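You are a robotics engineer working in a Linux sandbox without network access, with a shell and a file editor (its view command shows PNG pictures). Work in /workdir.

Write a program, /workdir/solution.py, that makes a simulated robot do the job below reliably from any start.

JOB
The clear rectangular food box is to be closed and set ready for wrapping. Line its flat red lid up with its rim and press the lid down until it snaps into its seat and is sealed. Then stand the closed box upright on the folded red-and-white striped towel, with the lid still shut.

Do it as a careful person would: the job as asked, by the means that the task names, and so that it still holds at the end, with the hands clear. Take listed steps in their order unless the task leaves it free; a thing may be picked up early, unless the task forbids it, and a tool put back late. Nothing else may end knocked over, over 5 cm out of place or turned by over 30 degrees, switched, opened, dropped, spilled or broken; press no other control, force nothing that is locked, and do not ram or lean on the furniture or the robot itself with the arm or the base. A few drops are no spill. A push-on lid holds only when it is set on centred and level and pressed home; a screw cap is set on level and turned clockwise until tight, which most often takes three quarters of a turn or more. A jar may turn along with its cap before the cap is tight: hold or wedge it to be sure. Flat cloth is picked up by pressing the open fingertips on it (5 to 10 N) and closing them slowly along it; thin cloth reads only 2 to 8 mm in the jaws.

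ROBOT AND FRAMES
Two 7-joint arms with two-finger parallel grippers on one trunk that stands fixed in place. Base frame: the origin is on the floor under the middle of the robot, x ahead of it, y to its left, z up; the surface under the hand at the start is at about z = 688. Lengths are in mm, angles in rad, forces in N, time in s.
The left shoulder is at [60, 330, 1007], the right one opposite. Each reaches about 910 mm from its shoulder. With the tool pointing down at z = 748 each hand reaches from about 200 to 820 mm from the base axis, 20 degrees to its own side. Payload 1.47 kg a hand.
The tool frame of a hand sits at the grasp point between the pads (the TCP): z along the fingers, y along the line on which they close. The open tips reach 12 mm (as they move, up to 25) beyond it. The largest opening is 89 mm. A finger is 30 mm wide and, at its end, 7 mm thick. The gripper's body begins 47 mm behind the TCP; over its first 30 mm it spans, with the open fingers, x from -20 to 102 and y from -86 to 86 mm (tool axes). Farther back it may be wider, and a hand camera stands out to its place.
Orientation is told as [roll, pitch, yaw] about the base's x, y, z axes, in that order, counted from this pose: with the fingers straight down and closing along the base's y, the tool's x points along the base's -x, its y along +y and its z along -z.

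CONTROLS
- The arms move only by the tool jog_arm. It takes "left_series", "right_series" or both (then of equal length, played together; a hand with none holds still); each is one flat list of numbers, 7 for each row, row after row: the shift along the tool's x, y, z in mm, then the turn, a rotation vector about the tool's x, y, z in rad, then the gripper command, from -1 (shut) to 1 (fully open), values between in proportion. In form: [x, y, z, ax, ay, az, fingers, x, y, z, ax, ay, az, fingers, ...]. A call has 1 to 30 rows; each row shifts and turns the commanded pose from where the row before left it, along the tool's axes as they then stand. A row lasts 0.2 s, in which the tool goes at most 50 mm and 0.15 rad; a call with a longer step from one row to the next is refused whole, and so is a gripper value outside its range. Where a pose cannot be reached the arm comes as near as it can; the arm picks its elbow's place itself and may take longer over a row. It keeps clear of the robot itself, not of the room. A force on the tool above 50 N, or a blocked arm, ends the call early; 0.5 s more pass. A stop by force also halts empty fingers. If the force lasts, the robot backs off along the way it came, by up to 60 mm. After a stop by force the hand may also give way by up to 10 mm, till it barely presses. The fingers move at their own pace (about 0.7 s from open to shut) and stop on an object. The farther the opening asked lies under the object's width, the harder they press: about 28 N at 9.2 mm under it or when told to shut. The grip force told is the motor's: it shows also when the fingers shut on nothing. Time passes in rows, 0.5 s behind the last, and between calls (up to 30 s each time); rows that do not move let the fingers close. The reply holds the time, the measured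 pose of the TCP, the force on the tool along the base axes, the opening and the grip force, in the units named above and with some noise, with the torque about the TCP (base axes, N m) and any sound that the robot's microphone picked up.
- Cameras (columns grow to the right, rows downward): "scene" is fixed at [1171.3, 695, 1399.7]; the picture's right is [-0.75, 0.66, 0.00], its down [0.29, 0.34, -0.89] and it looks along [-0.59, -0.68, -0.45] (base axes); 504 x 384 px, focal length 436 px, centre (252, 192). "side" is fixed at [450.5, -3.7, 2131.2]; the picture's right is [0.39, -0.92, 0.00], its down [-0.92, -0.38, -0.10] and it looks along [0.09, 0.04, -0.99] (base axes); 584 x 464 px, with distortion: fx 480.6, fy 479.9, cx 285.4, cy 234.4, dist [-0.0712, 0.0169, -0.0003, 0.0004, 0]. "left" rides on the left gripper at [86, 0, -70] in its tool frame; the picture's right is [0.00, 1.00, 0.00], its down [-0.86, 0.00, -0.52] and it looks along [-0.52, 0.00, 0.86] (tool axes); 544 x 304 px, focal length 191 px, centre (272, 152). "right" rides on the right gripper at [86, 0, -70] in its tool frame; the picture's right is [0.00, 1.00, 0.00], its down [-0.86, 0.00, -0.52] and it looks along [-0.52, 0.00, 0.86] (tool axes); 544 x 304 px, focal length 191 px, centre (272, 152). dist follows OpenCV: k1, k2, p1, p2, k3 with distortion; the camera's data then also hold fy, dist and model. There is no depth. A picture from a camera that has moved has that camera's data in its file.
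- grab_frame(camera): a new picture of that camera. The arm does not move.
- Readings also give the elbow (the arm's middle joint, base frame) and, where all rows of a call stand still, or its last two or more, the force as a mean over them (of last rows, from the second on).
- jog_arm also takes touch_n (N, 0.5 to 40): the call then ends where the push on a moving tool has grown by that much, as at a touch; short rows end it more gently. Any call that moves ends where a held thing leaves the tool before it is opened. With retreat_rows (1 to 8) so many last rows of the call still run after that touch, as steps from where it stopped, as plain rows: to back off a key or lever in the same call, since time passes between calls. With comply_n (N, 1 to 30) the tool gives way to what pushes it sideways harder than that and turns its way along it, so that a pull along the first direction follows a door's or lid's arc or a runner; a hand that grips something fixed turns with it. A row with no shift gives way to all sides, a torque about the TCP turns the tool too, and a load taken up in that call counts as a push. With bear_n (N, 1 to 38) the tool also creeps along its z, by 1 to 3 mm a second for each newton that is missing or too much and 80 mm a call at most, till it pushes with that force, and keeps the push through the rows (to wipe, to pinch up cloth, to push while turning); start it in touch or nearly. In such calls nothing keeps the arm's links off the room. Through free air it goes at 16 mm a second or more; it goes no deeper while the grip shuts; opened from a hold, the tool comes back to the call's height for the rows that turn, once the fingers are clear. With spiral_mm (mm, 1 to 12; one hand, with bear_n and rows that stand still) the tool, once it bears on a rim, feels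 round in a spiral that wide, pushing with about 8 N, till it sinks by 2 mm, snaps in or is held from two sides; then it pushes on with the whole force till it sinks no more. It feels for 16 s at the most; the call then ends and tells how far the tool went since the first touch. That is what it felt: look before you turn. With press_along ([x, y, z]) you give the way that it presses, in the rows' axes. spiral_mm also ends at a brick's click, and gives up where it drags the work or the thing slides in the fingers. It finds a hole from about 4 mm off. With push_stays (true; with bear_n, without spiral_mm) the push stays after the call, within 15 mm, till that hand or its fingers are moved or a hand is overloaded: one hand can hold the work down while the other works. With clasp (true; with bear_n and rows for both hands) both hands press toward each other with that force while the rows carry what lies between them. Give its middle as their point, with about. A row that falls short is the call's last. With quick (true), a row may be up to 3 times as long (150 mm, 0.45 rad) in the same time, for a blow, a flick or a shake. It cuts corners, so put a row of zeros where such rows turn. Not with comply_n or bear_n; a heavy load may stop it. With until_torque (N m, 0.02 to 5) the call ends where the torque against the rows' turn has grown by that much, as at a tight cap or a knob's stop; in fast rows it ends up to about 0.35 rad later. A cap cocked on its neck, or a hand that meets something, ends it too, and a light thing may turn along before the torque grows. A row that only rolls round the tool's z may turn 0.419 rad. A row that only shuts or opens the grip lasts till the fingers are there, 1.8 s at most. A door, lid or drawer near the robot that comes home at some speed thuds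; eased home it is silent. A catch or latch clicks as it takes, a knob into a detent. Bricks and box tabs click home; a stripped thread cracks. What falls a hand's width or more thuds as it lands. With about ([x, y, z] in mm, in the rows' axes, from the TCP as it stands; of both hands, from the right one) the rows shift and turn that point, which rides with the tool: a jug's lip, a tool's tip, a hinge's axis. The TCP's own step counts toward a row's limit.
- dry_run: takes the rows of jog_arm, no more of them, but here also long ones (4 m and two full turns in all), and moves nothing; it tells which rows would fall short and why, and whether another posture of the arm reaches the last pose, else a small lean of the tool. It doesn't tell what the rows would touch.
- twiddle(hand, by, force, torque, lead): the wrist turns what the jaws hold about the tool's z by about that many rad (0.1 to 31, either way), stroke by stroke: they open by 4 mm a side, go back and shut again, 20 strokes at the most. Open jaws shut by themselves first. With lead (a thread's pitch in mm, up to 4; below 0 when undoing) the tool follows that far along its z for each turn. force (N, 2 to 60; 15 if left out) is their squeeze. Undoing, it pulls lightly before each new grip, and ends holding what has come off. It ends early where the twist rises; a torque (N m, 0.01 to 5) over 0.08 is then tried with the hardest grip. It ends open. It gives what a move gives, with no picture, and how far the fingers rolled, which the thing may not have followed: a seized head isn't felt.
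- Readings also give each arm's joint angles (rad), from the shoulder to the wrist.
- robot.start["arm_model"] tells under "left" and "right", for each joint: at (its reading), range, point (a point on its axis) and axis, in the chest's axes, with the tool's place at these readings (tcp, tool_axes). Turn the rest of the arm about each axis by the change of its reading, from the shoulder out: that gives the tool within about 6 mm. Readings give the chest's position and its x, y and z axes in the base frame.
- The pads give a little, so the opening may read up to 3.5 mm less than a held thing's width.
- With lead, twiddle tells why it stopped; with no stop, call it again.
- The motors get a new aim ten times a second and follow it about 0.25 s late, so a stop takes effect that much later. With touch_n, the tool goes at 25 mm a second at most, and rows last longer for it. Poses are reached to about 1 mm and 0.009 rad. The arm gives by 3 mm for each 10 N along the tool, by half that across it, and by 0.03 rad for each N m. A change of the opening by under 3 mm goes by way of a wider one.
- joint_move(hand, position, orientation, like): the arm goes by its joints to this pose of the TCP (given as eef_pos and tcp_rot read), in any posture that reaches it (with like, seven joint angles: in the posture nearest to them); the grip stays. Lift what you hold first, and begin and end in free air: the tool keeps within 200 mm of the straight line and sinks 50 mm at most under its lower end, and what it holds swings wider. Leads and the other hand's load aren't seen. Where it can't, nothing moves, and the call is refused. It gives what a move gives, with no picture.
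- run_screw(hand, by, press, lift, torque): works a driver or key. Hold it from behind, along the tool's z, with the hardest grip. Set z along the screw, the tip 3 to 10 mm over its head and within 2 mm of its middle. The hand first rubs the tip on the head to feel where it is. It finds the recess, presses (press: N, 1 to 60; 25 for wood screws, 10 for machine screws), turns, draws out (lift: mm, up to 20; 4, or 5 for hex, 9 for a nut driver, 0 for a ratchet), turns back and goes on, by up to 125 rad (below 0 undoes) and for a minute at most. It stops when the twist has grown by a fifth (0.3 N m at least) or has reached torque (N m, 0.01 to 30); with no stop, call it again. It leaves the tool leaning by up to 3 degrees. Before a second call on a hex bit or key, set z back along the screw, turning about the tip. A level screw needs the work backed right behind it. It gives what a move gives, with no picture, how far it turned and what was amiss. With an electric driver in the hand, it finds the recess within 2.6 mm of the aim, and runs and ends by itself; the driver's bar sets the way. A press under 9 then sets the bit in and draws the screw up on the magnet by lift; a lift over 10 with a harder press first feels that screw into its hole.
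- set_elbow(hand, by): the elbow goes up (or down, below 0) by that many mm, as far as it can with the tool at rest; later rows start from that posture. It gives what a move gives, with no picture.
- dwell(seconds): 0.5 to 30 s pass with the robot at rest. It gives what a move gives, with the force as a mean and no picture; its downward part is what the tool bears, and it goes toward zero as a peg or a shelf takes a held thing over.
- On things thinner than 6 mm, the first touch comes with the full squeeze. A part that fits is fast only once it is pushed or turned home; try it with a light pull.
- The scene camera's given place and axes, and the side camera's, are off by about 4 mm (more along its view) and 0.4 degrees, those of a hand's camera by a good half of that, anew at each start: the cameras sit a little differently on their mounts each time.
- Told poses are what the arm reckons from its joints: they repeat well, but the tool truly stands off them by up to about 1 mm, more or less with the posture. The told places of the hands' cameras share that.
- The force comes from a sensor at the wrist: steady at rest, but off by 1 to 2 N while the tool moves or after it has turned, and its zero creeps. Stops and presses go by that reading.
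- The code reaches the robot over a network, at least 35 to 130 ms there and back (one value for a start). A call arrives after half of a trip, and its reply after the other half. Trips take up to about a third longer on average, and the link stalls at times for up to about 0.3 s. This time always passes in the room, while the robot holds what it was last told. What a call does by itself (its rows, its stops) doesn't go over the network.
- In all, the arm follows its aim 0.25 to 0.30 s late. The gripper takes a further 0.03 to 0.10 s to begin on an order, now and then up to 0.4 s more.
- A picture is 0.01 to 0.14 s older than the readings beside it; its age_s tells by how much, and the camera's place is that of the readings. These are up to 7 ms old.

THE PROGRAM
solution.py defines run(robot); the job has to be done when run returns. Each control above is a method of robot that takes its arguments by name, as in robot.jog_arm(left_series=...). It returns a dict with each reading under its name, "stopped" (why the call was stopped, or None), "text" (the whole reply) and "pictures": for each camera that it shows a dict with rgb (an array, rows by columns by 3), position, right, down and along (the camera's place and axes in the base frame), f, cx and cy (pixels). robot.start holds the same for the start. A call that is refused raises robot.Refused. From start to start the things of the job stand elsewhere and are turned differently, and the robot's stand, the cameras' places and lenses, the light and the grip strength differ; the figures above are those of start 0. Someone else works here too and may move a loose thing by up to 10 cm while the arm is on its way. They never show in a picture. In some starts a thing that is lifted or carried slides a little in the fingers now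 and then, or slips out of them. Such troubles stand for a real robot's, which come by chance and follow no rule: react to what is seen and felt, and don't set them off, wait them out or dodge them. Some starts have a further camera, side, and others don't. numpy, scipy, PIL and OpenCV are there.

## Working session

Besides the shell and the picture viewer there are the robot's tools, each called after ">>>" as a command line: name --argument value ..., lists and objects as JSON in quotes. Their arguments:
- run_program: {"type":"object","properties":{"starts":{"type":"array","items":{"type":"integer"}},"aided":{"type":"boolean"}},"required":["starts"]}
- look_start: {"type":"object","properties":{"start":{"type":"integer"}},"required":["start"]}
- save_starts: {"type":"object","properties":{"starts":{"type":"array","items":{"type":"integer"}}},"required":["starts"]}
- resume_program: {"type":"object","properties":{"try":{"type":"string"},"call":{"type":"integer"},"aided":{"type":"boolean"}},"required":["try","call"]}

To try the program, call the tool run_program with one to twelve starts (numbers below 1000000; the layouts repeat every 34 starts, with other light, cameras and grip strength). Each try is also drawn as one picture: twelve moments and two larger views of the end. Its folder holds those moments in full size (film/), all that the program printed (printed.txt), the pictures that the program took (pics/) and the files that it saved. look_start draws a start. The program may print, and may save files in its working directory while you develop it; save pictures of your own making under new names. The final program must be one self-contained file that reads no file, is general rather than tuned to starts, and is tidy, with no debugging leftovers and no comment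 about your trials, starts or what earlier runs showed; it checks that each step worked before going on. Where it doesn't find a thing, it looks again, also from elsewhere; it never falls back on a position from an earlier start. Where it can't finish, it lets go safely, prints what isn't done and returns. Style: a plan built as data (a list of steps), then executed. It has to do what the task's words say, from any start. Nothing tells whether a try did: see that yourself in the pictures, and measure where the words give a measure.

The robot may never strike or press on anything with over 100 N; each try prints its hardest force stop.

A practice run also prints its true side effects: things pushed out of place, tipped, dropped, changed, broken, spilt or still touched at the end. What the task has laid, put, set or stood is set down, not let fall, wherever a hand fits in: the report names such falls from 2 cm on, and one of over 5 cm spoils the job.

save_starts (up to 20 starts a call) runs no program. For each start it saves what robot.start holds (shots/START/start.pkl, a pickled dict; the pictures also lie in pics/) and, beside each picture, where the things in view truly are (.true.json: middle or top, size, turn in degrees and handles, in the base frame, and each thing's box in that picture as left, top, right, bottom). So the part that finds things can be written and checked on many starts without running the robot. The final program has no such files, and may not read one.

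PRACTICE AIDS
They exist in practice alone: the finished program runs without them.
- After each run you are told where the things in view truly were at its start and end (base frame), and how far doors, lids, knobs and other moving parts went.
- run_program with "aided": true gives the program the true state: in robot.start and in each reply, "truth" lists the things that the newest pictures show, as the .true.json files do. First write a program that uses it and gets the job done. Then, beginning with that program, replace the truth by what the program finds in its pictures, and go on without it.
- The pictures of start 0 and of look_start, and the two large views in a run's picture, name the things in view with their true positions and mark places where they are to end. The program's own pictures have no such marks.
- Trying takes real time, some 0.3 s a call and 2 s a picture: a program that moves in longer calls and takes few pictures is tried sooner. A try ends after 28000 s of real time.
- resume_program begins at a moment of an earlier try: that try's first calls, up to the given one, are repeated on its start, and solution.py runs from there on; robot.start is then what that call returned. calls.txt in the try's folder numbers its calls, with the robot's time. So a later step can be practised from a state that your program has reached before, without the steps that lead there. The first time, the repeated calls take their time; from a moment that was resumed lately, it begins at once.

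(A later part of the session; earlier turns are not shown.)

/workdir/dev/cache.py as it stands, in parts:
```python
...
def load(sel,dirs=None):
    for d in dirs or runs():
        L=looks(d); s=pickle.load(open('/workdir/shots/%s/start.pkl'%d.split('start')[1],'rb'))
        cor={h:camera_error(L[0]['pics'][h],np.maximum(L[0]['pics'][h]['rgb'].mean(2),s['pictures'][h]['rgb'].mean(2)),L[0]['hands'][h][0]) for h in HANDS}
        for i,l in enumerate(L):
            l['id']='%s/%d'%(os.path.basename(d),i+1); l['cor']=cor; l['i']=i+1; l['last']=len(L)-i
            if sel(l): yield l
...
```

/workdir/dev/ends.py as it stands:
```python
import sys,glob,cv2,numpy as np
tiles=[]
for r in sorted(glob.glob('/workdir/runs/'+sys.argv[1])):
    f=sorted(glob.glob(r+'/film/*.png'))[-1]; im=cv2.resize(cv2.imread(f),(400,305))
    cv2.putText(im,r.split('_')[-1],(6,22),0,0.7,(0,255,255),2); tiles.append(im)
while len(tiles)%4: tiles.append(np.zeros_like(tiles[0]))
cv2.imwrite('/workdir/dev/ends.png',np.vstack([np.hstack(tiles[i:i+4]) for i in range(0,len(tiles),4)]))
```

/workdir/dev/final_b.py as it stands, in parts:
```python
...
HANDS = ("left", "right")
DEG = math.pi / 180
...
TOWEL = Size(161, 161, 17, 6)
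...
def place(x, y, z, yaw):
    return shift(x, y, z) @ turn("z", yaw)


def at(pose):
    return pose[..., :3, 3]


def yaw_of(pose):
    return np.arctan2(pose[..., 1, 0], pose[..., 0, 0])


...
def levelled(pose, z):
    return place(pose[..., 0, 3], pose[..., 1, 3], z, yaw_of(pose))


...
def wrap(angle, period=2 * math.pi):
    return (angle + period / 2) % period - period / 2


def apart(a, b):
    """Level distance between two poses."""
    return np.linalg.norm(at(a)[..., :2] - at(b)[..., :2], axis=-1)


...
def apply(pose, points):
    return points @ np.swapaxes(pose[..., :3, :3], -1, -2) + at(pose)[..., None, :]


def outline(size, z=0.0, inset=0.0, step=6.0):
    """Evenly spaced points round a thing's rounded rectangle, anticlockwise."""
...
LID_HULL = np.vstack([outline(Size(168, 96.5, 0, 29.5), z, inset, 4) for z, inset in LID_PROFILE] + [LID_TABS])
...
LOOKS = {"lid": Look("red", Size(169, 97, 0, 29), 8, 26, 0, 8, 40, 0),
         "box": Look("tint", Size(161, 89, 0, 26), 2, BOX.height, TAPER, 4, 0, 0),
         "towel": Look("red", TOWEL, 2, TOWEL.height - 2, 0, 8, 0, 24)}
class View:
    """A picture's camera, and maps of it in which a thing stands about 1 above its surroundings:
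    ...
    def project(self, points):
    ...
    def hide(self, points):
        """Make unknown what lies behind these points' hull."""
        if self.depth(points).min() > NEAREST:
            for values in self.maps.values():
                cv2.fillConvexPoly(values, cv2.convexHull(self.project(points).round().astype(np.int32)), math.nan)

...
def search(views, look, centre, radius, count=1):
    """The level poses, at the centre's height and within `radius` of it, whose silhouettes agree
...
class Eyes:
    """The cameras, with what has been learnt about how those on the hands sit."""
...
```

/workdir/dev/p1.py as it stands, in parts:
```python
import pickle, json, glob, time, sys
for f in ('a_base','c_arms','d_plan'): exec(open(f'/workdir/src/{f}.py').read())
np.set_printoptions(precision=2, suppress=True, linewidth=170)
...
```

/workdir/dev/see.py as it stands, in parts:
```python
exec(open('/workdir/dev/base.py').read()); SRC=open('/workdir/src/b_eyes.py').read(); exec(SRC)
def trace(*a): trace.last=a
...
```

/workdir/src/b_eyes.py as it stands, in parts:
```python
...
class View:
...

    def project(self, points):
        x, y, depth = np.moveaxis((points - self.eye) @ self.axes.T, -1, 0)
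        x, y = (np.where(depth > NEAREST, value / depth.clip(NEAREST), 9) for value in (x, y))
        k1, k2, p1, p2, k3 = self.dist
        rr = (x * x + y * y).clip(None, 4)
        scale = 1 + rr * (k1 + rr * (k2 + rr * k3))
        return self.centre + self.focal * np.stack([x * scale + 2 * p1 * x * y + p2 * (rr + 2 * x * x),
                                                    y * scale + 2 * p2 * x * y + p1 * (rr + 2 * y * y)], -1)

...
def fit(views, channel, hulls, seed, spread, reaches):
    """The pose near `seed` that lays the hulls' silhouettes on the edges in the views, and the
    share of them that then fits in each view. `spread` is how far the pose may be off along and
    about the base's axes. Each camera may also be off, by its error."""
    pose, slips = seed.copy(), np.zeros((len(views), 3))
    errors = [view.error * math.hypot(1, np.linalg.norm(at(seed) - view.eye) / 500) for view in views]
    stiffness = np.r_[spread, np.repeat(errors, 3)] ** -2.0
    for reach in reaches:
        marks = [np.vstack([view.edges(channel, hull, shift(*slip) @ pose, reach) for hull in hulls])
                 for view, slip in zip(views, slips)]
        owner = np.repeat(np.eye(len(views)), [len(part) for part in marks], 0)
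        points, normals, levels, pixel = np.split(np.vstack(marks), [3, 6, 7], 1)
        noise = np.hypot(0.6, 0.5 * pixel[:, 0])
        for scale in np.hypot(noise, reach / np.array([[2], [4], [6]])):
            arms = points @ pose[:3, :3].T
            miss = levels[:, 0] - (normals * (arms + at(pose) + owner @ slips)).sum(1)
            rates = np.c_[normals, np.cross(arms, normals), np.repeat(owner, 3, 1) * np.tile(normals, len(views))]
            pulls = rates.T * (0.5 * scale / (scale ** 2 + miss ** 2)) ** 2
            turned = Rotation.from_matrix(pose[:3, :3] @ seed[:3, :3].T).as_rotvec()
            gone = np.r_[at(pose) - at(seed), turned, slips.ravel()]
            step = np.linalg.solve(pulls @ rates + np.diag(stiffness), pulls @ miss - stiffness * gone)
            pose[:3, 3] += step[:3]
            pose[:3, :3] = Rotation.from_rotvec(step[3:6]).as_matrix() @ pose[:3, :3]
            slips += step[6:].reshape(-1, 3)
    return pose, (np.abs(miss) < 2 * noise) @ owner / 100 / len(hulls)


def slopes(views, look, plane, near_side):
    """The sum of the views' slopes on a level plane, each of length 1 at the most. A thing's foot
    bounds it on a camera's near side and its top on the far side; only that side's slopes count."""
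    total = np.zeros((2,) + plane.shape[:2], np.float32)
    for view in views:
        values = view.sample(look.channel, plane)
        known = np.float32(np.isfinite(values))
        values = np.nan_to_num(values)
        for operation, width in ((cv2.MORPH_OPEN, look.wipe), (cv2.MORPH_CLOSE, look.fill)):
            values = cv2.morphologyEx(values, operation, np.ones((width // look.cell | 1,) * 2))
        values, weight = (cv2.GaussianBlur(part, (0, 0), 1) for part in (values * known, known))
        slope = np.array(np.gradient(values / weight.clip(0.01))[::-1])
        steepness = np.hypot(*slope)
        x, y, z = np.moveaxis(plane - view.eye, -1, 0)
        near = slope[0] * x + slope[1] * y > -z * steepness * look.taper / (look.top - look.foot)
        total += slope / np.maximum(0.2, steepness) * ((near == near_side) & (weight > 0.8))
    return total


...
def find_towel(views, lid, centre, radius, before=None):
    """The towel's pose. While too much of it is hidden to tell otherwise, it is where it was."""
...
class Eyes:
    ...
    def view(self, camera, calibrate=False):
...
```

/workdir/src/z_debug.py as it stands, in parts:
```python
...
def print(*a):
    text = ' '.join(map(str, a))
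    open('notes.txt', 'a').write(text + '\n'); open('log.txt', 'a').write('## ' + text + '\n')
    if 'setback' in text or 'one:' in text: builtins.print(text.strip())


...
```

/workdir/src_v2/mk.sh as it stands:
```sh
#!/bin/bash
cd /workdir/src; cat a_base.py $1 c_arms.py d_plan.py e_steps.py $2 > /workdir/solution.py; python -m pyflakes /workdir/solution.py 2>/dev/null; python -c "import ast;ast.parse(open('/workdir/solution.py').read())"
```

View /workdir/dev/v.png

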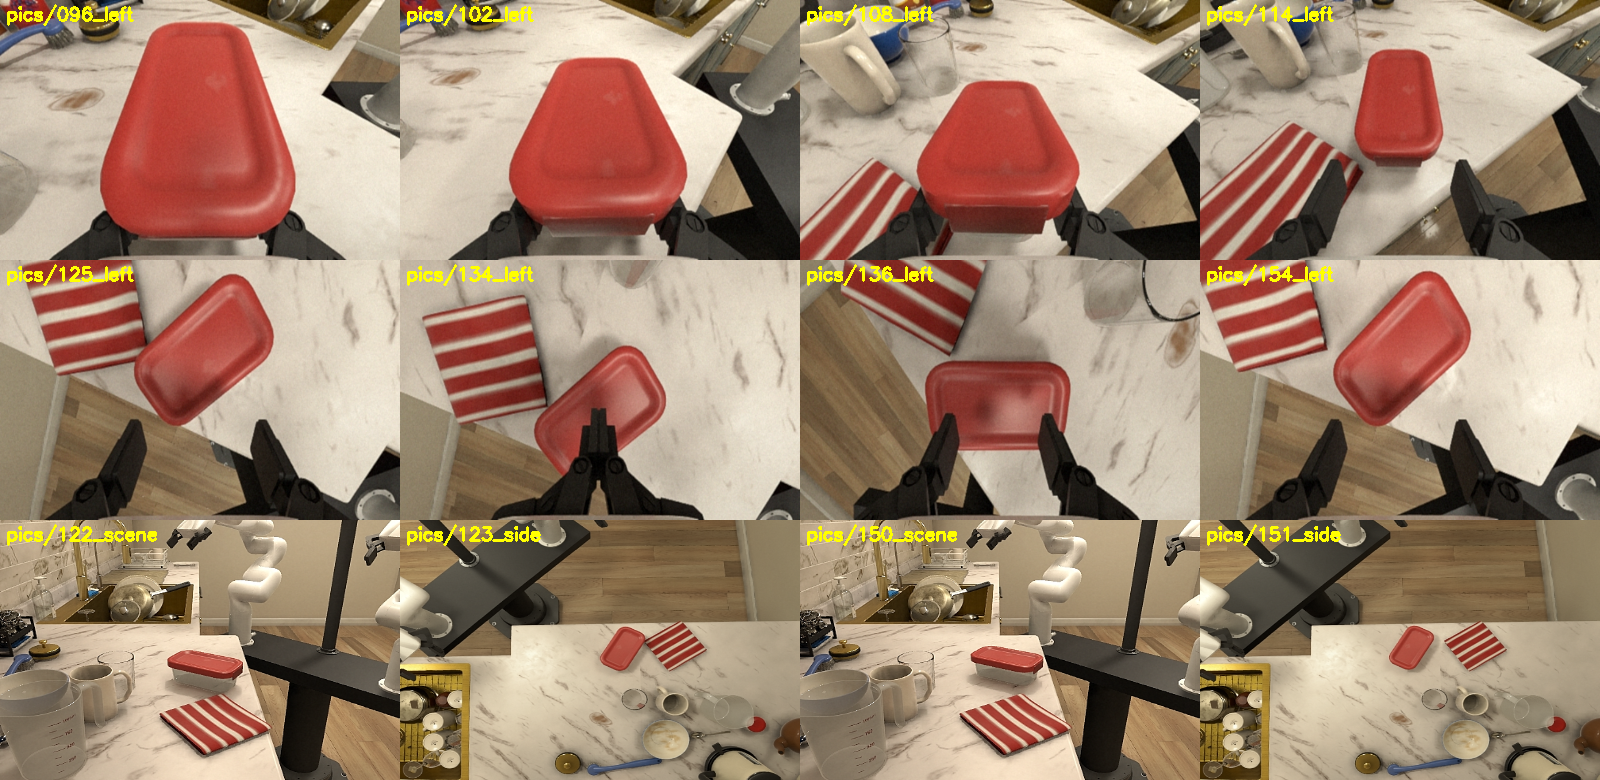

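```bash
cd /workdir; n=0; m=0; for r in runs/0*_start*; do if [ -f $r/pics/000_scene.png ]; then n=$((n+1)); [ -f $r/pics/000_side.png ] || { m=$((m+1)); echo no side: $r; }; fi; done; echo $n runs, $m without side; python dev/ends.py '042_*'
cat > src/z_noside.py <<'E'


_eyes_init = Eyes.__init__
def _no_side(self, rig):
    _eyes_init(self, rig); self.fixed = [c for c in self.fixed if c != 'side']
Eyes.__init__ = _no_side
E
cat dev/summ.py | head -30
```

```text
149 runs, 0 without side
import pickle, json, glob, os, sys
import numpy as np
for i in sorted(int(x) for x in os.listdir('shots')):
    s=pickle.load(open(f'shots/{i}/start.pkl','rb'))
    th={}
    vis={}
    for f in glob.glob(f'shots/{i}/pics/*.true.json'):
        for t in json.load(open(f))['things']:
            th[t['name']]=t
            if 'box' in t: vis.setdefault(t['name'],[]).append(f.split('_')[-1].split('.')[0])
    print(i,list(s['pictures']), 'L',s['left_eef_pos'],s['left_tcp_rot'],'R',s['right_eef_pos'],s['right_tcp_rot'],'chest',s['chest position'])
    print('    scene',s['pictures']['scene']['position'], s['pictures']['scene']['f'], s['pictures']['scene']['rgb'].shape, 'hand f',s['pictures']['left']['f'],s['pictures']['left']['rgb'].shape, s['text'][:0])
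    for n in ['food box','lid','folded tea towel']:
        t=th.get(n)
        if t: print('    ',n,t['centre'],t['size'],t['yaw'],t['tilt'],t['foot_top_z'],vis.get(n))
```

View /workdir/dev/ends.png

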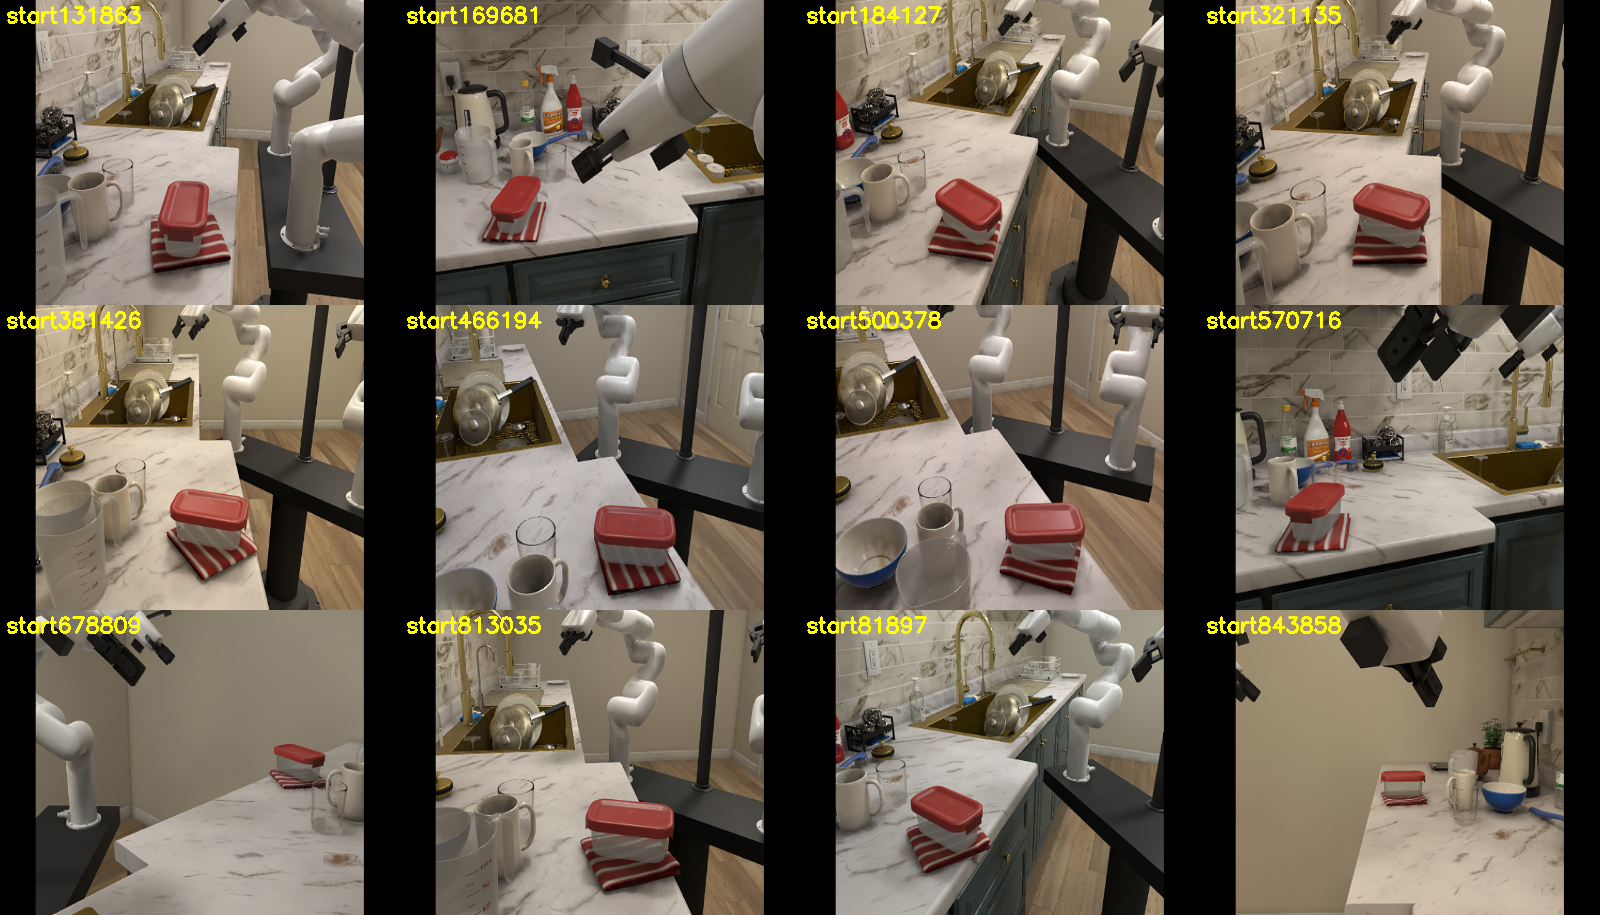

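```bash
cd /workdir && src/mk.sh b_eyes.py "z_debug.py z_noside.py" && tail -5 solution.py
```

```text
_eyes_init = Eyes.__init__
def _no_side(self, rig):
    _eyes_init(self, rig); self.fixed = [c for c in self.fixed if c != 'side']
Eyes.__init__ = _no_side
```

>>> run_program --starts '[843858,678809,570716,106,105,91557,169681,181]' --aided true

```text
start 843858: the program ran to its end; ended at 147 s after 106 calls; force stops 0; side effects: none; picture: runs/043_start843858/film.png
truly, at the start (base frame, mm): food box middle [773.0, -230.0, 940.0], turned -40.0 degrees; folded tea towel middle [905.0, 208.0, 918.0], turned 55.0 degrees; lid middle [552.0, -56.0, 928.0], turned -135.0 degrees
truly, at the end (base frame, mm): food box middle [892.0, 200.0, 957.0], turned -43.0 degrees; folded tea towel middle [905.0, 208.0, 918.0], turned 55.0 degrees
truly, parts that move: wide unit top drawer slides from 0 (shut) to 420 (open) mm: 0 at the start, 0 to 0 on the way, 0 at the end; dial turns from 0 (shut) to 355 (open) degrees: 0 at the start, 0 to 0 on the way, 0 at the end
Done: the closed box stands on the towel.

start 678809: the program ran to its end; ended at 148 s after 109 calls; force stops 0; side effects: none; picture: runs/043_start678809/film.png
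truly, at the start (base frame, mm): food box middle [626.0, -281.0, 940.0], turned -115.0 degrees; folded tea towel middle [832.0, 244.0, 918.0], turned -82.0 degrees; lid middle [481.0, -56.0, 928.0], turned -135.0 degrees
truly, at the end (base frame, mm): food box middle [829.0, 248.0, 957.0], turned -59.0 degrees; folded tea towel middle [832.0, 244.0, 918.0], turned -82.0 degrees
truly, parts that move: wide unit top drawer slides from 0 (shut) to 420 (open) mm: 0 at the start, 0 to 0 on the way, 0 at the end; dial turns from 0 (shut) to 355 (open) degrees: 0 at the start, 0 to 0 on the way, 0 at the end
Done: the closed box stands on the towel.

start 570716: the program ran to its end; ended at 149 s after 109 calls; force stops 0; side effects: none; picture: runs/043_start570716/film.png
truly, at the start (base frame, mm): food box middle [832.0, -228.0, 940.0], turned -59.0 degrees; folded tea towel middle [758.0, 96.0, 918.0], turned 31.0 degrees; lid middle [552.0, -56.0, 928.0], turned -135.0 degrees
truly, at the end (base frame, mm): food box middle [756.0, 87.0, 957.0], turned -71.0 degrees; folded tea towel middle [758.0, 96.0, 918.0], turned 31.0 degrees
truly, parts that move: wide unit top drawer slides from 0 (shut) to 420 (open) mm: 0 at the start, 0 to 0 on the way, 0 at the end
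Done: the closed box stands on the towel.

start 106: the program ran to its end; ended at 208 s after 157 calls; force stops 0; side effects: none; picture: runs/043_start106/film.png
truly, at the start (base frame, mm): food box middle [548.0, 251.0, 940.0], turned 28.0 degrees; folded tea towel middle [365.0, 595.0, 918.0], turned 153.0 degrees; lid middle [330.0, 300.0, 928.0], turned -90.0 degrees; spray head middle [720.0, -447.0, 1159.0], slid to -0.0 (shut 0.0, open 70.0); tumbler middle [585.0, 515.0, 956.0], turned -90.0 degrees; steel pot middle [612.0, -320.0, 764.0], turned -90.0 degrees; tap spout middle [852.0, -448.0, 1256.0], turned to -0.0 degrees (shut 0.0, open 75.0)
truly, at the end (base frame, mm): food box middle [364.0, 601.0, 957.0], turned 103.0 degrees; folded tea towel middle [365.0, 595.0, 918.0], turned 154.0 degrees; spray head middle [720.0, -447.0, 1159.0], slid to -0.0 (shut 0.0, open 70.0); lid middle [364.0, 601.0, 986.0], turned -76.0 degrees; tumbler middle [585.0, 515.0, 956.0], turned -90.0 degrees
truly, parts that move: spray head slides from 0 (shut) to 70 (open) mm: -0 at the start, -0 to -0 on the way, -0 at the end; tap spout turns from 0 (shut) to 75 (open) degrees: -0 at the start, -0 to -0 on the way, -0 at the end; wide unit top drawer slides from 0 (shut) to 420 (open) mm: 0 at the start, 0 to 0 on the way, 0 at the end
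setback: the box does not stand shut and upright in the middle of the towel
Done: the closed box stands on the towel.

start 105: the program ran to its end; ended at 177 s after 122 calls; force stops 0; side effects: none; picture: runs/043_start105/film.png
truly, at the start (base frame, mm): food box middle [610.0, 409.0, 940.0], turned 49.0 degrees; folded tea towel middle [384.0, 552.0, 918.0], turned 67.0 degrees; tumbler middle [585.0, 565.0, 956.0], turned -90.0 degrees; lid middle [330.0, 350.0, 928.0], turned -90.0 degrees; mug middle [588.0, 675.0, 965.0], turned -150.0 degrees; spray boost button middle [702.0, -396.0, 1164.0], slid to -0.0 (shut 0.0, open 2.0); spray head middle [720.0, -397.0, 1159.0], slid to -0.0 (shut 0.0, open 70.0); cereal bowl middle [740.0, 660.0, 944.0], turned -90.0 degrees
truly, at the end (base frame, mm): food box middle [388.0, 548.0, 957.0], turned 103.0 degrees; folded tea towel middle [384.0, 552.0, 918.0], turned 67.0 degrees; spray boost button middle [702.0, -396.0, 1164.0], slid to -0.0 (shut 0.0, open 2.0); lid middle [388.0, 548.0, 986.0], turned -77.0 degrees; spray head middle [720.0, -397.0, 1159.0], slid to -0.0 (shut 0.0, open 70.0); tumbler middle [585.0, 565.0, 956.0], turned -90.0 degrees
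truly, parts that move: spray boost button slides from 0 (shut) to 2 (open) mm: -0 at the start, -0 to -0 on the way, -0 at the end; spray head slides from 0 (shut) to 70 (open) mm: -0 at the start, -0 to -0 on the way, -0 at the end; wide unit top drawer slides from 0 (shut) to 420 (open) mm: 0 at the start, 0 to 0 on the way, 0 at the end
setback: the box is not to be seen
Done: the closed box stands on the towel.

start 91557: the program ran to its end; ended at 232 s after 155 calls; force stops 0; side effects: none; picture: runs/043_start91557/film.png
truly, at the start (base frame, mm): food box middle [716.0, -109.0, 940.0], turned 125.0 degrees; folded tea towel middle [913.0, 274.0, 918.0], turned -36.0 degrees; lid middle [516.0, -21.0, 928.0], turned -135.0 degrees
truly, at the end (base frame, mm): food box middle [912.0, 270.0, 957.0], turned 136.0 degrees; folded tea towel middle [913.0, 274.0, 918.0], turned -36.0 degrees
truly, parts that move: wide unit top drawer slides from 0 (shut) to 420 (open) mm: 0 at the start, 0 to 0 on the way, 0 at the end; dial turns from 0 (shut) to 355 (open) degrees: 0 at the start, 0 to 0 on the way, 0 at the end; kettle switch turns from 0 (shut) to 14 (open) degrees: 0 at the start, 0 to 0 on the way, 0 at the end
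setback: the box is 85 mm from where it was
Done: the closed box stands on the towel.

start 169681: the program ran to its end; ended at 193 s after 127 calls; force stops 0; side effects: none; picture: runs/043_start169681/film.png
truly, at the start (base frame, mm): food box middle [639.0, -199.0, 940.0], turned 129.0 degrees; folded tea towel middle [782.0, 201.0, 918.0], turned -146.0 degrees; lid middle [516.0, -21.0, 928.0], turned -135.0 degrees
truly, at the end (base frame, mm): food box middle [764.0, 191.0, 957.0], turned 116.0 degrees; folded tea towel middle [782.0, 201.0, 918.0], turned -146.0 degrees
truly, parts that move: wide unit top drawer slides from 0 (shut) to 420 (open) mm: 0 at the start, 0 to 0 on the way, 0 at the end
setback: the box is 99 mm from where it was
Done: the closed box stands on the towel.

start 181: the program ran to its end; ended at 166 s after 118 calls; force stops 0; side effects: none; picture: runs/043_start181/film.png
truly, at the start (base frame, mm): food box middle [607.0, 325.0, 940.0], turned 145.0 degrees; folded tea towel middle [378.0, 633.0, 918.0], turned 109.0 degrees; lid middle [330.0, 300.0, 928.0], turned -90.0 degrees; tumbler middle [585.0, 515.0, 956.0], turned -90.0 degrees; mug middle [588.0, 625.0, 965.0], turned -150.0 degrees
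truly, at the end (base frame, mm): food box middle [373.0, 665.0, 957.0], turned 94.0 degrees; folded tea towel middle [378.0, 633.0, 918.0], turned 110.0 degrees; spray boost button middle [702.0, -446.0, 1164.0], slid to -0.0 (shut 0.0, open 2.0); spray head middle [720.0, -447.0, 1159.0], slid to -0.0 (shut 0.0, open 70.0); tumbler middle [585.0, 515.0, 956.0], turned -90.0 degrees; lid middle [373.0, 665.0, 986.0], turned -86.0 degrees
truly, parts that move: spray boost button slides from 0 (shut) to 2 (open) mm: -0 at the start, -0 to -0 on the way, -0 at the end; spray head slides from 0 (shut) to 70 (open) mm: -0 at the start, -0 to -0 on the way, -0 at the end; wide unit top drawer slides from 0 (shut) to 420 (open) mm: 0 at the start, 0 to 0 on the way, 0 at the end; dial turns from 0 (shut) to 355 (open) degrees: 0 at the start, 0 to 0 on the way, 0 at the end; kettle switch turns from 0 (shut) to 14 (open) degrees: 0 at the start, 0 to 0 on the way, 0 at the end
setback: the box is 71 mm from where it was
Done: the closed box stands on the towel.
```

```bash
cd /workdir && cp dev/final_b.py solution.py; for r in runs/043_*; do echo $r $(grep -c 'look.*side' $r/notes.txt); grep 'towel at' $r/notes.txt | sed 's/.*ERR//' | cut -c1-20 | tr '\n' ' '; echo; done
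```

```text
runs/043_start105 0
 [ 4.  -8.   3.6] ya  [ 4.  -8.   2.9] ya  [ 4.  -8.  -0.1] ya  [ 4.  -8.  -0.1] ya  [ 4.  -8.  -0.1] ya  [ 4.  -8.  -0.1] ya  [ 4.  -8.  -0.1] ya  [ 4.  -8.  -0.1] ya 
runs/043_start106 0
 [ 7. -3.  2.] yaw 2  [ 7.  -3.   0.7] ya  [ 15.  -19.    0.7]  [ 15.  -19.    0.7]  [ 15.  -19.    0.7]  [ 15.  -19.    0.7]  [-1.   5.   0.7] ya  [-1.   5.   0.7] ya  [-1.   5.   0.7] ya  [-1.   5.   0.7] ya  [-1.   5.   0.7] ya  [-1.   5.   0.7] ya  [-1.   5.   0.7] ya  [-1.   5.   0.7] ya 
runs/043_start169681 0
 [-10.   -1.   -0.5]  [-10.   -1.    1.7]  [-10.   -1.    0.4]  [-10.   -1.    0.4]  [-10.   -1.    0.4]  [-18.   -9.    0.4]  [-18.   -9.    0.4]  [-2.  -1.   0.4] ya 
runs/043_start181 0
 [-6.  31.   3.5] ya  [-6.  31.   3.8] ya  [-6.  31.   1.1] ya  [-6.  31.   1.1] ya  [-6.  31.   1.1] ya  [-6.  31.   1.1] ya  [-6.  31.   1.1] ya  [-6.  31.   1.1] ya 
runs/043_start570716 0
 [-2.  -8.   2.8] ya  [-2.  -8.   0.2] ya  [-2.  -8.   0.2] ya  [-2.  -8.   0.2] ya  [-2.  -8.   0.2] ya  [-2.  -8.   0.2] ya  [-2.  -8.   0.2] ya 
runs/043_start678809 0
 [-4.   4.  -0.5] ya  [-4.   4.  -0.2] ya  [-4.   4.  -0.2] ya  [-4.   4.  -0.2] ya  [-4.   4.  -0.2] ya  [-4.   4.  -0.2] ya  [-4.   4.  -0.2] ya 
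runs/043_start843858 0
 [-13.   -8.   -0.8]  [-13.   -8.    0.3]  [-13.   -8.    0.3]  [-13.   -8.    0.3]  [-13.   -8.    0.3]  [-13.   -8.    0.3]  [-13.   -8.    0.3] 
runs/043_start91557 0
 [-5.  -2.   1.7] ya  [-5.  -2.   0.8] ya  [-5.  -2.   1.6] ya  [-5.  -2.   1.6] ya  [-5.  -2.   1.6] ya  [-5.  -2.   1.6] ya  [-5.  -2.   1.6] ya  [-5.  -2.   1.6] ya 
```

```bash
cd /workdir && grep -n -E 'look|towel' runs/043_start181/notes.txt | cut -c1-150 | tail -32; cat > dev/w1.py <<'E'
import pickle,glob,sys
for f in ('a_base','b_eyes'): exec(open(f'/workdir/src/{f}.py').read())
rows=[]
for r,n in [a.split(':') for a in sys.argv[1:]]:
    d=pickle.load(open(f'/workdir/runs/{r}/see{int(n):03d}.pkl','rb')); t=d['truth']['towel']
    T=place(*t['centre'][:2],910,t['yaw']*DEG); row=[]
    for c,p in d['pics'].items():
        v=View(p,1); im=cv2.cvtColor(p['rgb'],cv2.COLOR_RGB2BGR).copy()
        for pose,col in ((T,(0,255,0)),(d['job']['towel'],(255,0,0))):
            if pose is None: continue
            px=v.project(apply(pose,outline(TOWEL,15))); cv2.polylines(im,[px.round().astype(np.int32)],True,col,1)
        im=cv2.resize(im,(520,330)); cv2.putText(im,f'{r[9:]} {n} {c}',(6,20),0,0.6,(0,255,255),2); row.append(im)
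    rows.append(np.hstack(row[:3]))
cv2.imwrite('/workdir/dev/v.png',np.vstack(rows))
E
grep -n -E "look [0-9]+ \('left', 'right', 'scene'" runs/043_start106/notes.txt | cut -c1-80
```

```text
32:          look 12 ('left',) t 58.0 [88.8, 88.8] 
35:          look 13 ('left', 'right') t 63.9 [0.0, 0.0] 
37:          look 14 ('left', 'right') t 65.4 [0.0, 0.0] 
39:          look 15 ('left', 'right') t 68.3 [0.0, 0.0] 
42:          look 16 ('left', 'right') t 77.5 [0.0, 0.0] 
45:          look 17 ('left', 'right') t 99.8 [0.0, 0.0] 
48:          look 18 ('left',) t 106.0 [0.0, 0.0] 
50:          look 19 ('left',) t 114.3 [0.0, 0.0] 
53:          look 20 ('left', 'right', 'scene') t 118.5 [0.0, 0.0] 
54:            towel at [372.  664.  910.6] yaw 16.4 tilt 0.0 q []  ERR [-6.  31.   1.1] yaw -2.6 (tilt 0.0)
55:          look 21 ('left',) t 122.4 [0.0, 0.0] 
57:          look 22 ('left',) t 128.6 [88.8, 0.0] 
59:          look 23 ('left',) t 133.0 [88.8, 0.0] 
61:          look 24 ('left',) t 134.9 [78.0, 0.0] 
63: 134.9 s  stand the box on the towel
64:          look 25 ('left',) t 136.1 [78.0, 0.0] 
66:          look 26 ('left', 'right', 'scene') t 136.1 [78.0, 0.0] 
67:            towel at [372.  664.  910.6] yaw 16.4 tilt 0.0 q []  ERR [-6.  31.   1.1] yaw -2.6 (tilt 0.0)
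68:          look 27 ('left',) t 137.9 [78.0, 0.0] 
70:          look 28 ('left', 'right', 'scene') t 137.9 [78.0, 0.0] 
71:            towel at [372.  664.  910.6] yaw 16.4 tilt 0.0 q []  ERR [-6.  31.   1.1] yaw -2.6 (tilt 0.0)
72:          look 29 ('left',) t 140.3 [78.0, 0.0] 
74:          look 30 ('left', 'right', 'scene') t 140.3 [78.0, 0.0] 
75:            towel at [372.  664.  910.6] yaw 16.4 tilt 0.0 q []  ERR [-6.  31.   1.1] yaw -2.6 (tilt 0.0)
76:          look 31 ('left',) t 142.9 [78.0, 0.0] 
78:          look 32 ('left', 'right', 'scene') t 142.9 [78.0, 0.0] 
79:            towel at [372.  664.  910.6] yaw 16.4 tilt 0.0 q []  ERR [-6.  31.   1.1] yaw -2.6 (tilt 0.0)
80:          look 33 ('left',) t 150.7 [88.8, 0.0] 
83:          look 34 ('left',) t 161.8 [88.8, 0.0] 
85:          look 35 ('left', 'right', 'scene') t 161.8 [88.8, 0.0] 
86:            towel at [372.  664.  910.6] yaw 16.4 tilt 0.0 q []  ERR [-6.  31.   1.1] yaw -3.6 (tilt 0.0)
87:Done: the closed box stands on the towel.
38:          look 15 ('left', 'right', 'scene') t 101.4 [0.0, 0.0] 
51:          look 21 ('left', 'right', 'scene') t 119.5 [78.3, 0.0] 
55:          look 23 ('left', 'right', 'scene') t 121.8 [78.3, 0.0] 
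59:          look 25 ('left', 'right', 'scene') t 124.5 [78.3, 0.0] 
63:          look 27 ('left', 'right', 'scene') t 127.0 [78.3, 0.0] 
70:          look 30 ('left', 'right', 'scene') t 147.5 [88.9, 0.0] 
82:          look 34 ('left', 'right', 'scene') t 160.3 [88.9, 88.9] 
95:          look 40 ('left', 'right', 'scene') t 178.0 [78.3, 88.9] 
99:          look 42 ('left', 'right', 'scene') t 179.7 [78.3, 88.9] 
103:          look 44 ('left', 'right', 'scene') t 181.5 [78.3, 88.9] 
107:          look 46 ('left', 'right', 'scene') t 183.4 [78.3, 88.9] 
114:          look 49 ('left', 'right', 'scene') t 204.2 [88.9, 88.9] 
```

```bash
cd /workdir && python dev/w1.py 043_start181:20 043_start106:23 043_start843858:1
```

```text
Traceback (most recent call last):
  File "/workdir/dev/w1.py", line 14, in <module>
    cv2.imwrite('/workdir/dev/v.png',np.vstack(rows))
                                     ~~~~~~~~~^^^^^^
ValueError: all the input array dimensions except for the concatenation axis must match exactly, but along dimension 1, the array at index 0 has size 1560 and the array at index 2 has size 1040
```

View /workdir/dev/v.png

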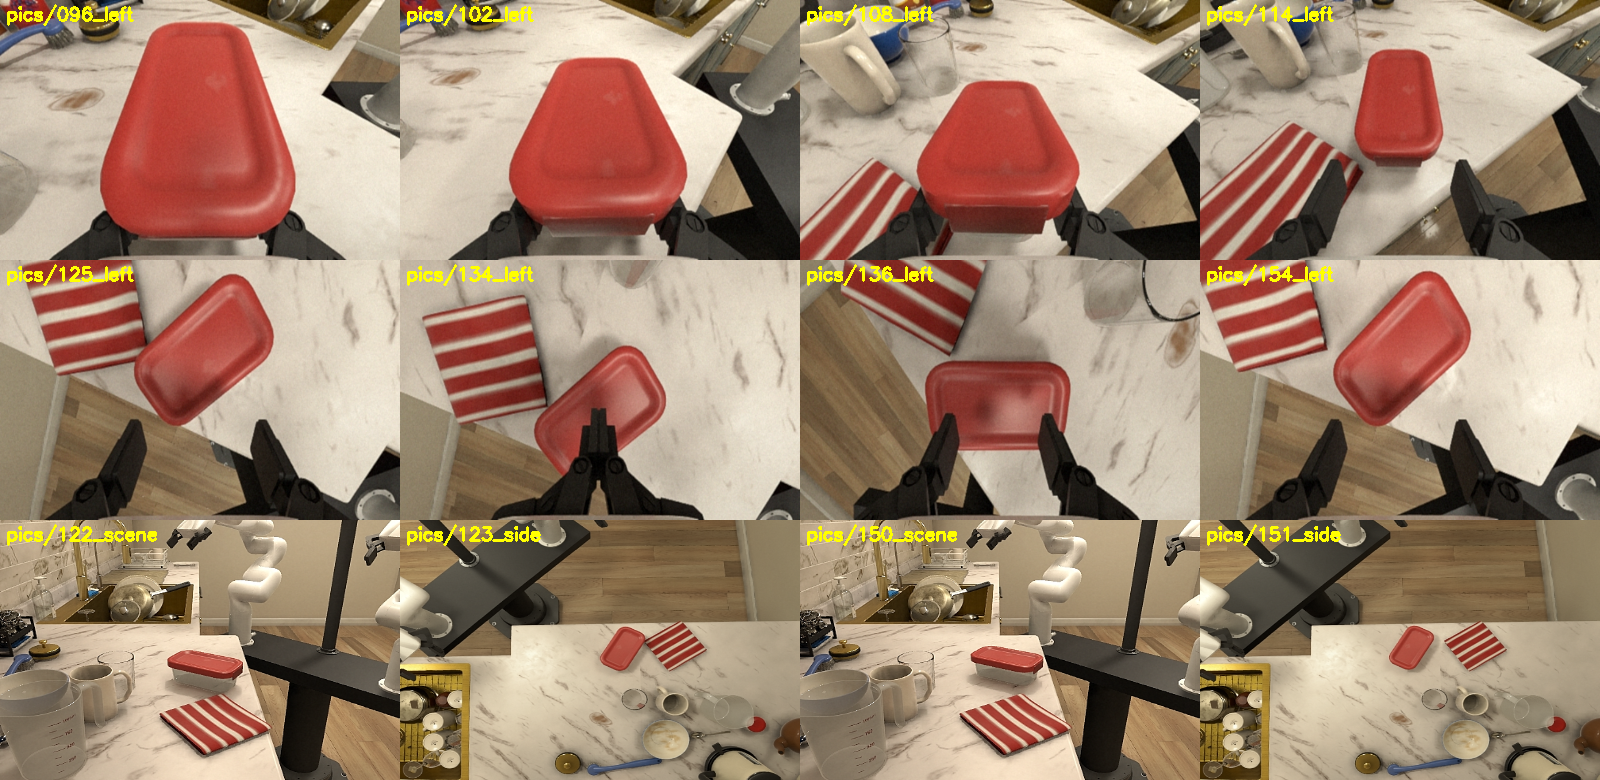

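```bash
cd /workdir && python dev/w1.py 043_start181:20 043_start106:23 && echo ok
```

```text
ok
```

View /workdir/dev/v.png

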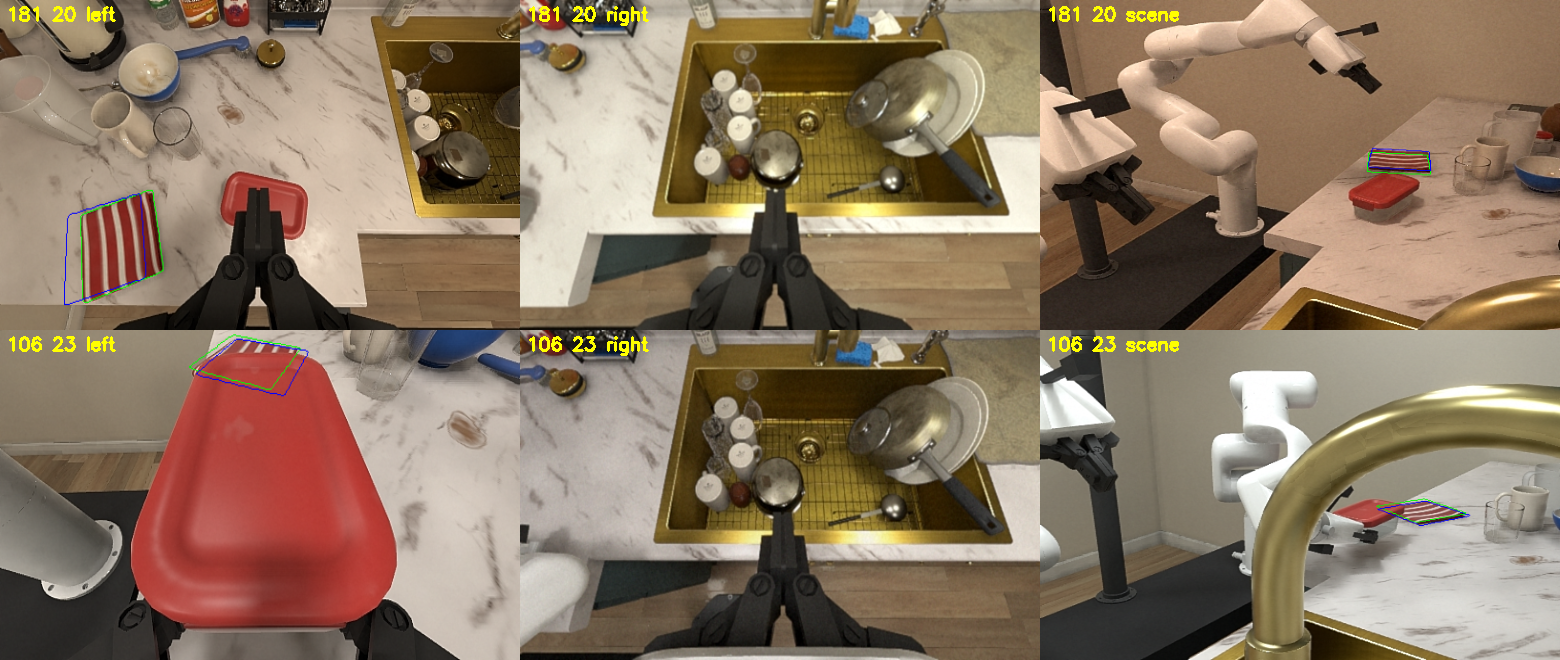

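```bash
cd /workdir && cat > dev/w2.py <<'E'
import pickle,glob,sys
for f in ('a_base','b_eyes'): exec(open(f'/workdir/src/{f}.py').read())
np.set_printoptions(precision=2,suppress=True)
def load(r,n):
    d=pickle.load(open(f'/workdir/runs/{r}/see{int(n):03d}.pkl','rb')); t=d['truth']['towel']
    T=place(*t['centre'][:2],910,t['yaw']*DEG)
    vs={}
    for c,p in d['pics'].items():
        vs[c]=View(p,4) if c not in HANDS else View(p,1.2,d['hands'][c][0][:3,:3]@d['cor'][c])
        if d['job']['lid'] is not None: vs[c].hide(apply(d['job']['lid'],LID_HULL*[1.12,1.15,1]))
    return d,T,vs
if __name__=='__main__':
  for r,n in [a.split(':') for a in sys.argv[1:]]:
    d,T,vs=load(r,n); print(r,n)
    for cams in (['left'],['scene'],list(vs)):
        res=search([vs[c] for c in cams],LOOKS['towel'],at(T)+[3,2,0],140,3)
        print('  ',cams,[(round(float(s),2),(at(p)-at(T))[:2].round().tolist(),round(wrap(yaw_of(p)-yaw_of(T),math.pi/2)/DEG)) for s,p in res],'at truth %.2f'%search([vs[c] for c in cams],LOOKS['towel'],at(T),0)[0][0])
E
python dev/w2.py 043_start181:20 043_start106:15 043_start106:23 043_start843858:15; grep -n -B1 'towel at' runs/043_start169681/notes.txt | grep look | cut -c1-60 | tr -s ' ' | tr '\n' ';'; ls -d runs/*/see001.pkl | wc -l
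```

```text
043_start181 20
   ['left'] [(0.98, [3.0, -6.0], -3), (0.0, [83.0, 122.0], -3), (-0.0, [139.0, 138.0], 22)] at truth 0.95
   ['scene'] [(0.82, [-13.0, 34.0], -3), (0.37, [19.0, -30.0], 6), (0.17, [59.0, -134.0], -35)] at truth 0.36
   ['left', 'right', 'scene'] [(1.38, [-5.0, 10.0], -3), (0.15, [-29.0, -126.0], 38), (0.02, [139.0, -134.0], 14)] at truth 1.31
043_start106 15
   ['left'] [(0.92, [3.0, -6.0], 2), (0.02, [-21.0, 138.0], -22), (0.01, [-133.0, -62.0], -6)] at truth 0.96
   ['scene'] [(0.54, [3.0, -6.0], 2), (0.17, [91.0, -46.0], 2), (-0.0, [139.0, -134.0], -22)] at truth 0.52
   ['left', 'right', 'scene'] [(1.47, [3.0, -6.0], 2), (-0.0, [-133.0, 138.0], -6), (-0.0, [139.0, -134.0], -6)] at truth 1.47
043_start106 23
   ['left'] [(0.16, [19.0, -22.0], 11), (0.0, [-133.0, -110.0], 19), (0.0, [-85.0, -126.0], 11)] at truth 0.06
   ['scene'] [(0.51, [-5.0, 2.0], 2), (0.22, [91.0, -30.0], 11), (0.02, [-101.0, -46.0], 27)] at truth 0.52
   ['left', 'right', 'scene'] [(0.57, [-5.0, -6.0], 2), (-0.0, [139.0, -134.0], -6), (-0.0, [-133.0, 138.0], -6)] at truth 0.56
043_start843858 15
   ['left'] [(0.73, [-5.0, -6.0], 2), (0.02, [-29.0, 130.0], 2), (0.01, [131.0, 10.0], -14)] at truth 0.68
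   ['scene'] [(0.6, [-21.0, -22.0], 2), (0.57, [3.0, 10.0], -6), (0.16, [43.0, -62.0], 10)] at truth 0.49
   ['left', 'right', 'scene'] [(1.93, [-13.0, -6.0], 2), (0.05, [-21.0, 130.0], -14), (0.03, [131.0, 50.0], 27)] at truth 1.83
55- look 21 ('left', 'right', 'scene') t 141.7 [0.0;68- look 27 ('left', 'right', 'scene') t 158.8 [78.;72- look 29 ('left', 'right', 'scene') t 160.8 [78.;76- look 31 ('left', 'right', 'scene') t 163.4 [78.;80- look 33 ('left', 'right', 'scene') t 165.8 [78.;87- look 36 ('left', 'right', 'scene') t 187.4 [88.;56
```

```bash
cd /workdir && cp -r src src_v3 && python - <<'E'
p='src/b_eyes.py'; s=open(p).read()
s=s.replace('''    def project(self, points):
''','''    def slack(self, points):
        """How far off the camera's error may put these points."""
        return self.error * np.hypot(1, np.linalg.norm(points - self.eye, axis=-1) / 500)

    def project(self, points):
''',1)
s=s.replace('''    errors = [view.error * math.hypot(1, np.linalg.norm(at(seed) - view.eye) / 500) for view in views]
    stiffness = np.r_[spread, np.repeat(errors, 3)] ** -2.0
''','''    stiffness = np.r_[spread, np.repeat([view.slack(at(seed)) for view in views], 3)] ** -2.0
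''',1)
s=s.replace('''    """The sum of the views' slopes on a level plane, each of length 1 at the most. A thing's foot
    bounds it on a camera's near side and its top on the far side; only that side's slopes count."""
''','''    """The sum of the views' slopes on a level plane, each of length 1 at the most, and less where
    the view is far or grazing. A thing's foot bounds it on a camera's near side and its top on the
    far side; only that side's slopes count."""
''',1)
s=s.replace('''        total += slope / np.maximum(0.2, steepness) * ((near == near_side) & (weight > 0.8))
''','''        trust = (TRUST * -z / np.sqrt(x * x + y * y + z * z) / view.slack(plane)).clip(0, 1)
        total += trust * slope / np.maximum(0.2, steepness) * ((near == near_side) & (weight > 0.8))
''',1)
open(p,'w').write(s)
E
cat > dev/w3.py <<'E'
import pickle,glob,sys,os
for f in ('a_base','b_eyes'): exec(open(f'/workdir/src/{f}.py').read())
from multiprocessing import Pool
cv2.setNumThreads(1)
KS=[1e6,10,7,5]
def mk(d,c):
    p=d['pics'][c]
    return View(p,4) if c not in HANDS else View(p,1.2,d['hands'][c][0][:3,:3]@d['cor'][c])
def one(r):
    global TRUST
    ds=[pickle.load(open(f,'rb')) for f in sorted(glob.glob(r+'/see*.pkl'))]
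    if 'job' not in ds[0] or 'cor' not in ds[0] or not any(d['truth']['towel'] for d in ds): return None
    out={}
    for side in (1,0):
        if side and not any('side' in d['pics'] for d in ds): continue
        seq=[]
        for i,d in enumerate(ds[:-1]+[ds[-1]]):
            cams=[c for c in d['pics'] if side or c!='side']
            nxt=ds[min(i+1,len(ds)-1)]['job']
            if 'scene' not in cams or d['truth']['towel'] is None: continue
            T=place(*d['truth']['towel']['centre'][:2],910,0)
            if 'left' in cams: seq.append(([mk(d,c) for c in cams],d['job']['lid'],d['job']['counter'],0,T))
            elif nxt['lid'] is not None: seq.append(([mk(ds[i-1],c) for c in HANDS]+[mk(d,c) for c in cams],nxt['lid'],nxt['counter'],1,T))
        for TRUST in KS:
            tw=None; errs=[]
            for views,lid,counter,wide,T in seq:
                if tw is not None: tw=levelled(tw,counter)
                if wide or tw is None: tw=find_towel(views,lid,np.r_[500,0,counter],800,tw)
                else: tw=find_towel(views,lid,at(tw),140,tw)
                errs.append(999 if tw is None else float(apart(tw,T)))
            out[side,TRUST]=errs
    return r,out
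if __name__=='__main__':
    runs=[os.path.dirname(f) for f in sorted(glob.glob('/workdir/runs/*/see001.pkl'))]
    with Pool(4) as p: res=[x for x in p.map(one,runs,1) if x]
    pickle.dump(res,open('/workdir/dev/w3.pkl','wb'))
    for side in (1,0):
        for k in KS:
            m=[(max(o[side,k]),os.path.basename(r)) for r,o in res if o.get((side,k))]
            e=np.array([x for x,_ in m]); print(side,k,len(e),'median %.1f p90 %.1f'%(np.median(e),np.percentile(e,90)),[(round(a),b[:3]+b[9:]) for a,b in sorted(m)[-6:]])
E
OMP_NUM_THREADS=1 timeout 570 python dev/w3.py
```

```text
1 1000000.0 48 median 4.1 p90 7.3 [(7, '03548'), (8, '03035'), (9, '0293'), (9, '03037'), (9, '03042'), (11, '03579')]
1 10 48 median 4.7 p90 7.6 [(8, '0321'), (8, '0331'), (9, '0293'), (9, '03037'), (9, '03571'), (11, '03579')]
1 7 48 median 4.5 p90 7.6 [(8, '0321'), (8, '0331'), (9, '0293'), (9, '03037'), (9, '03571'), (9, '03579')]
1 5 48 median 4.7 p90 8.9 [(9, '03037'), (9, '03549'), (9, '03571'), (9, '03579'), (9, '03680'), (11, '03550')]
0 1000000.0 56 median 5.5 p90 11.9 [(13, '0339'), (15, '0329'), (15, '043843858'), (20, '043169681'), (24, '043106'), (32, '043181')]
0 10 56 median 6.5 p90 9.4 [(9, '043843858'), (9, '03042'), (11, '035113'), (11, '04391557'), (20, '043169681'), (999, '043106')]
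0 7 56 median 7.0 p90 10.4 [(11, '035113'), (11, '04391557'), (999, '0314'), (999, '03579'), (999, '043106'), (999, '043181')]
0 5 56 median 7.1 p90 12.9 [(14, '04391557'), (999, '0314'), (999, '03571'), (999, '03579'), (999, '043106'), (999, '043181')]
```

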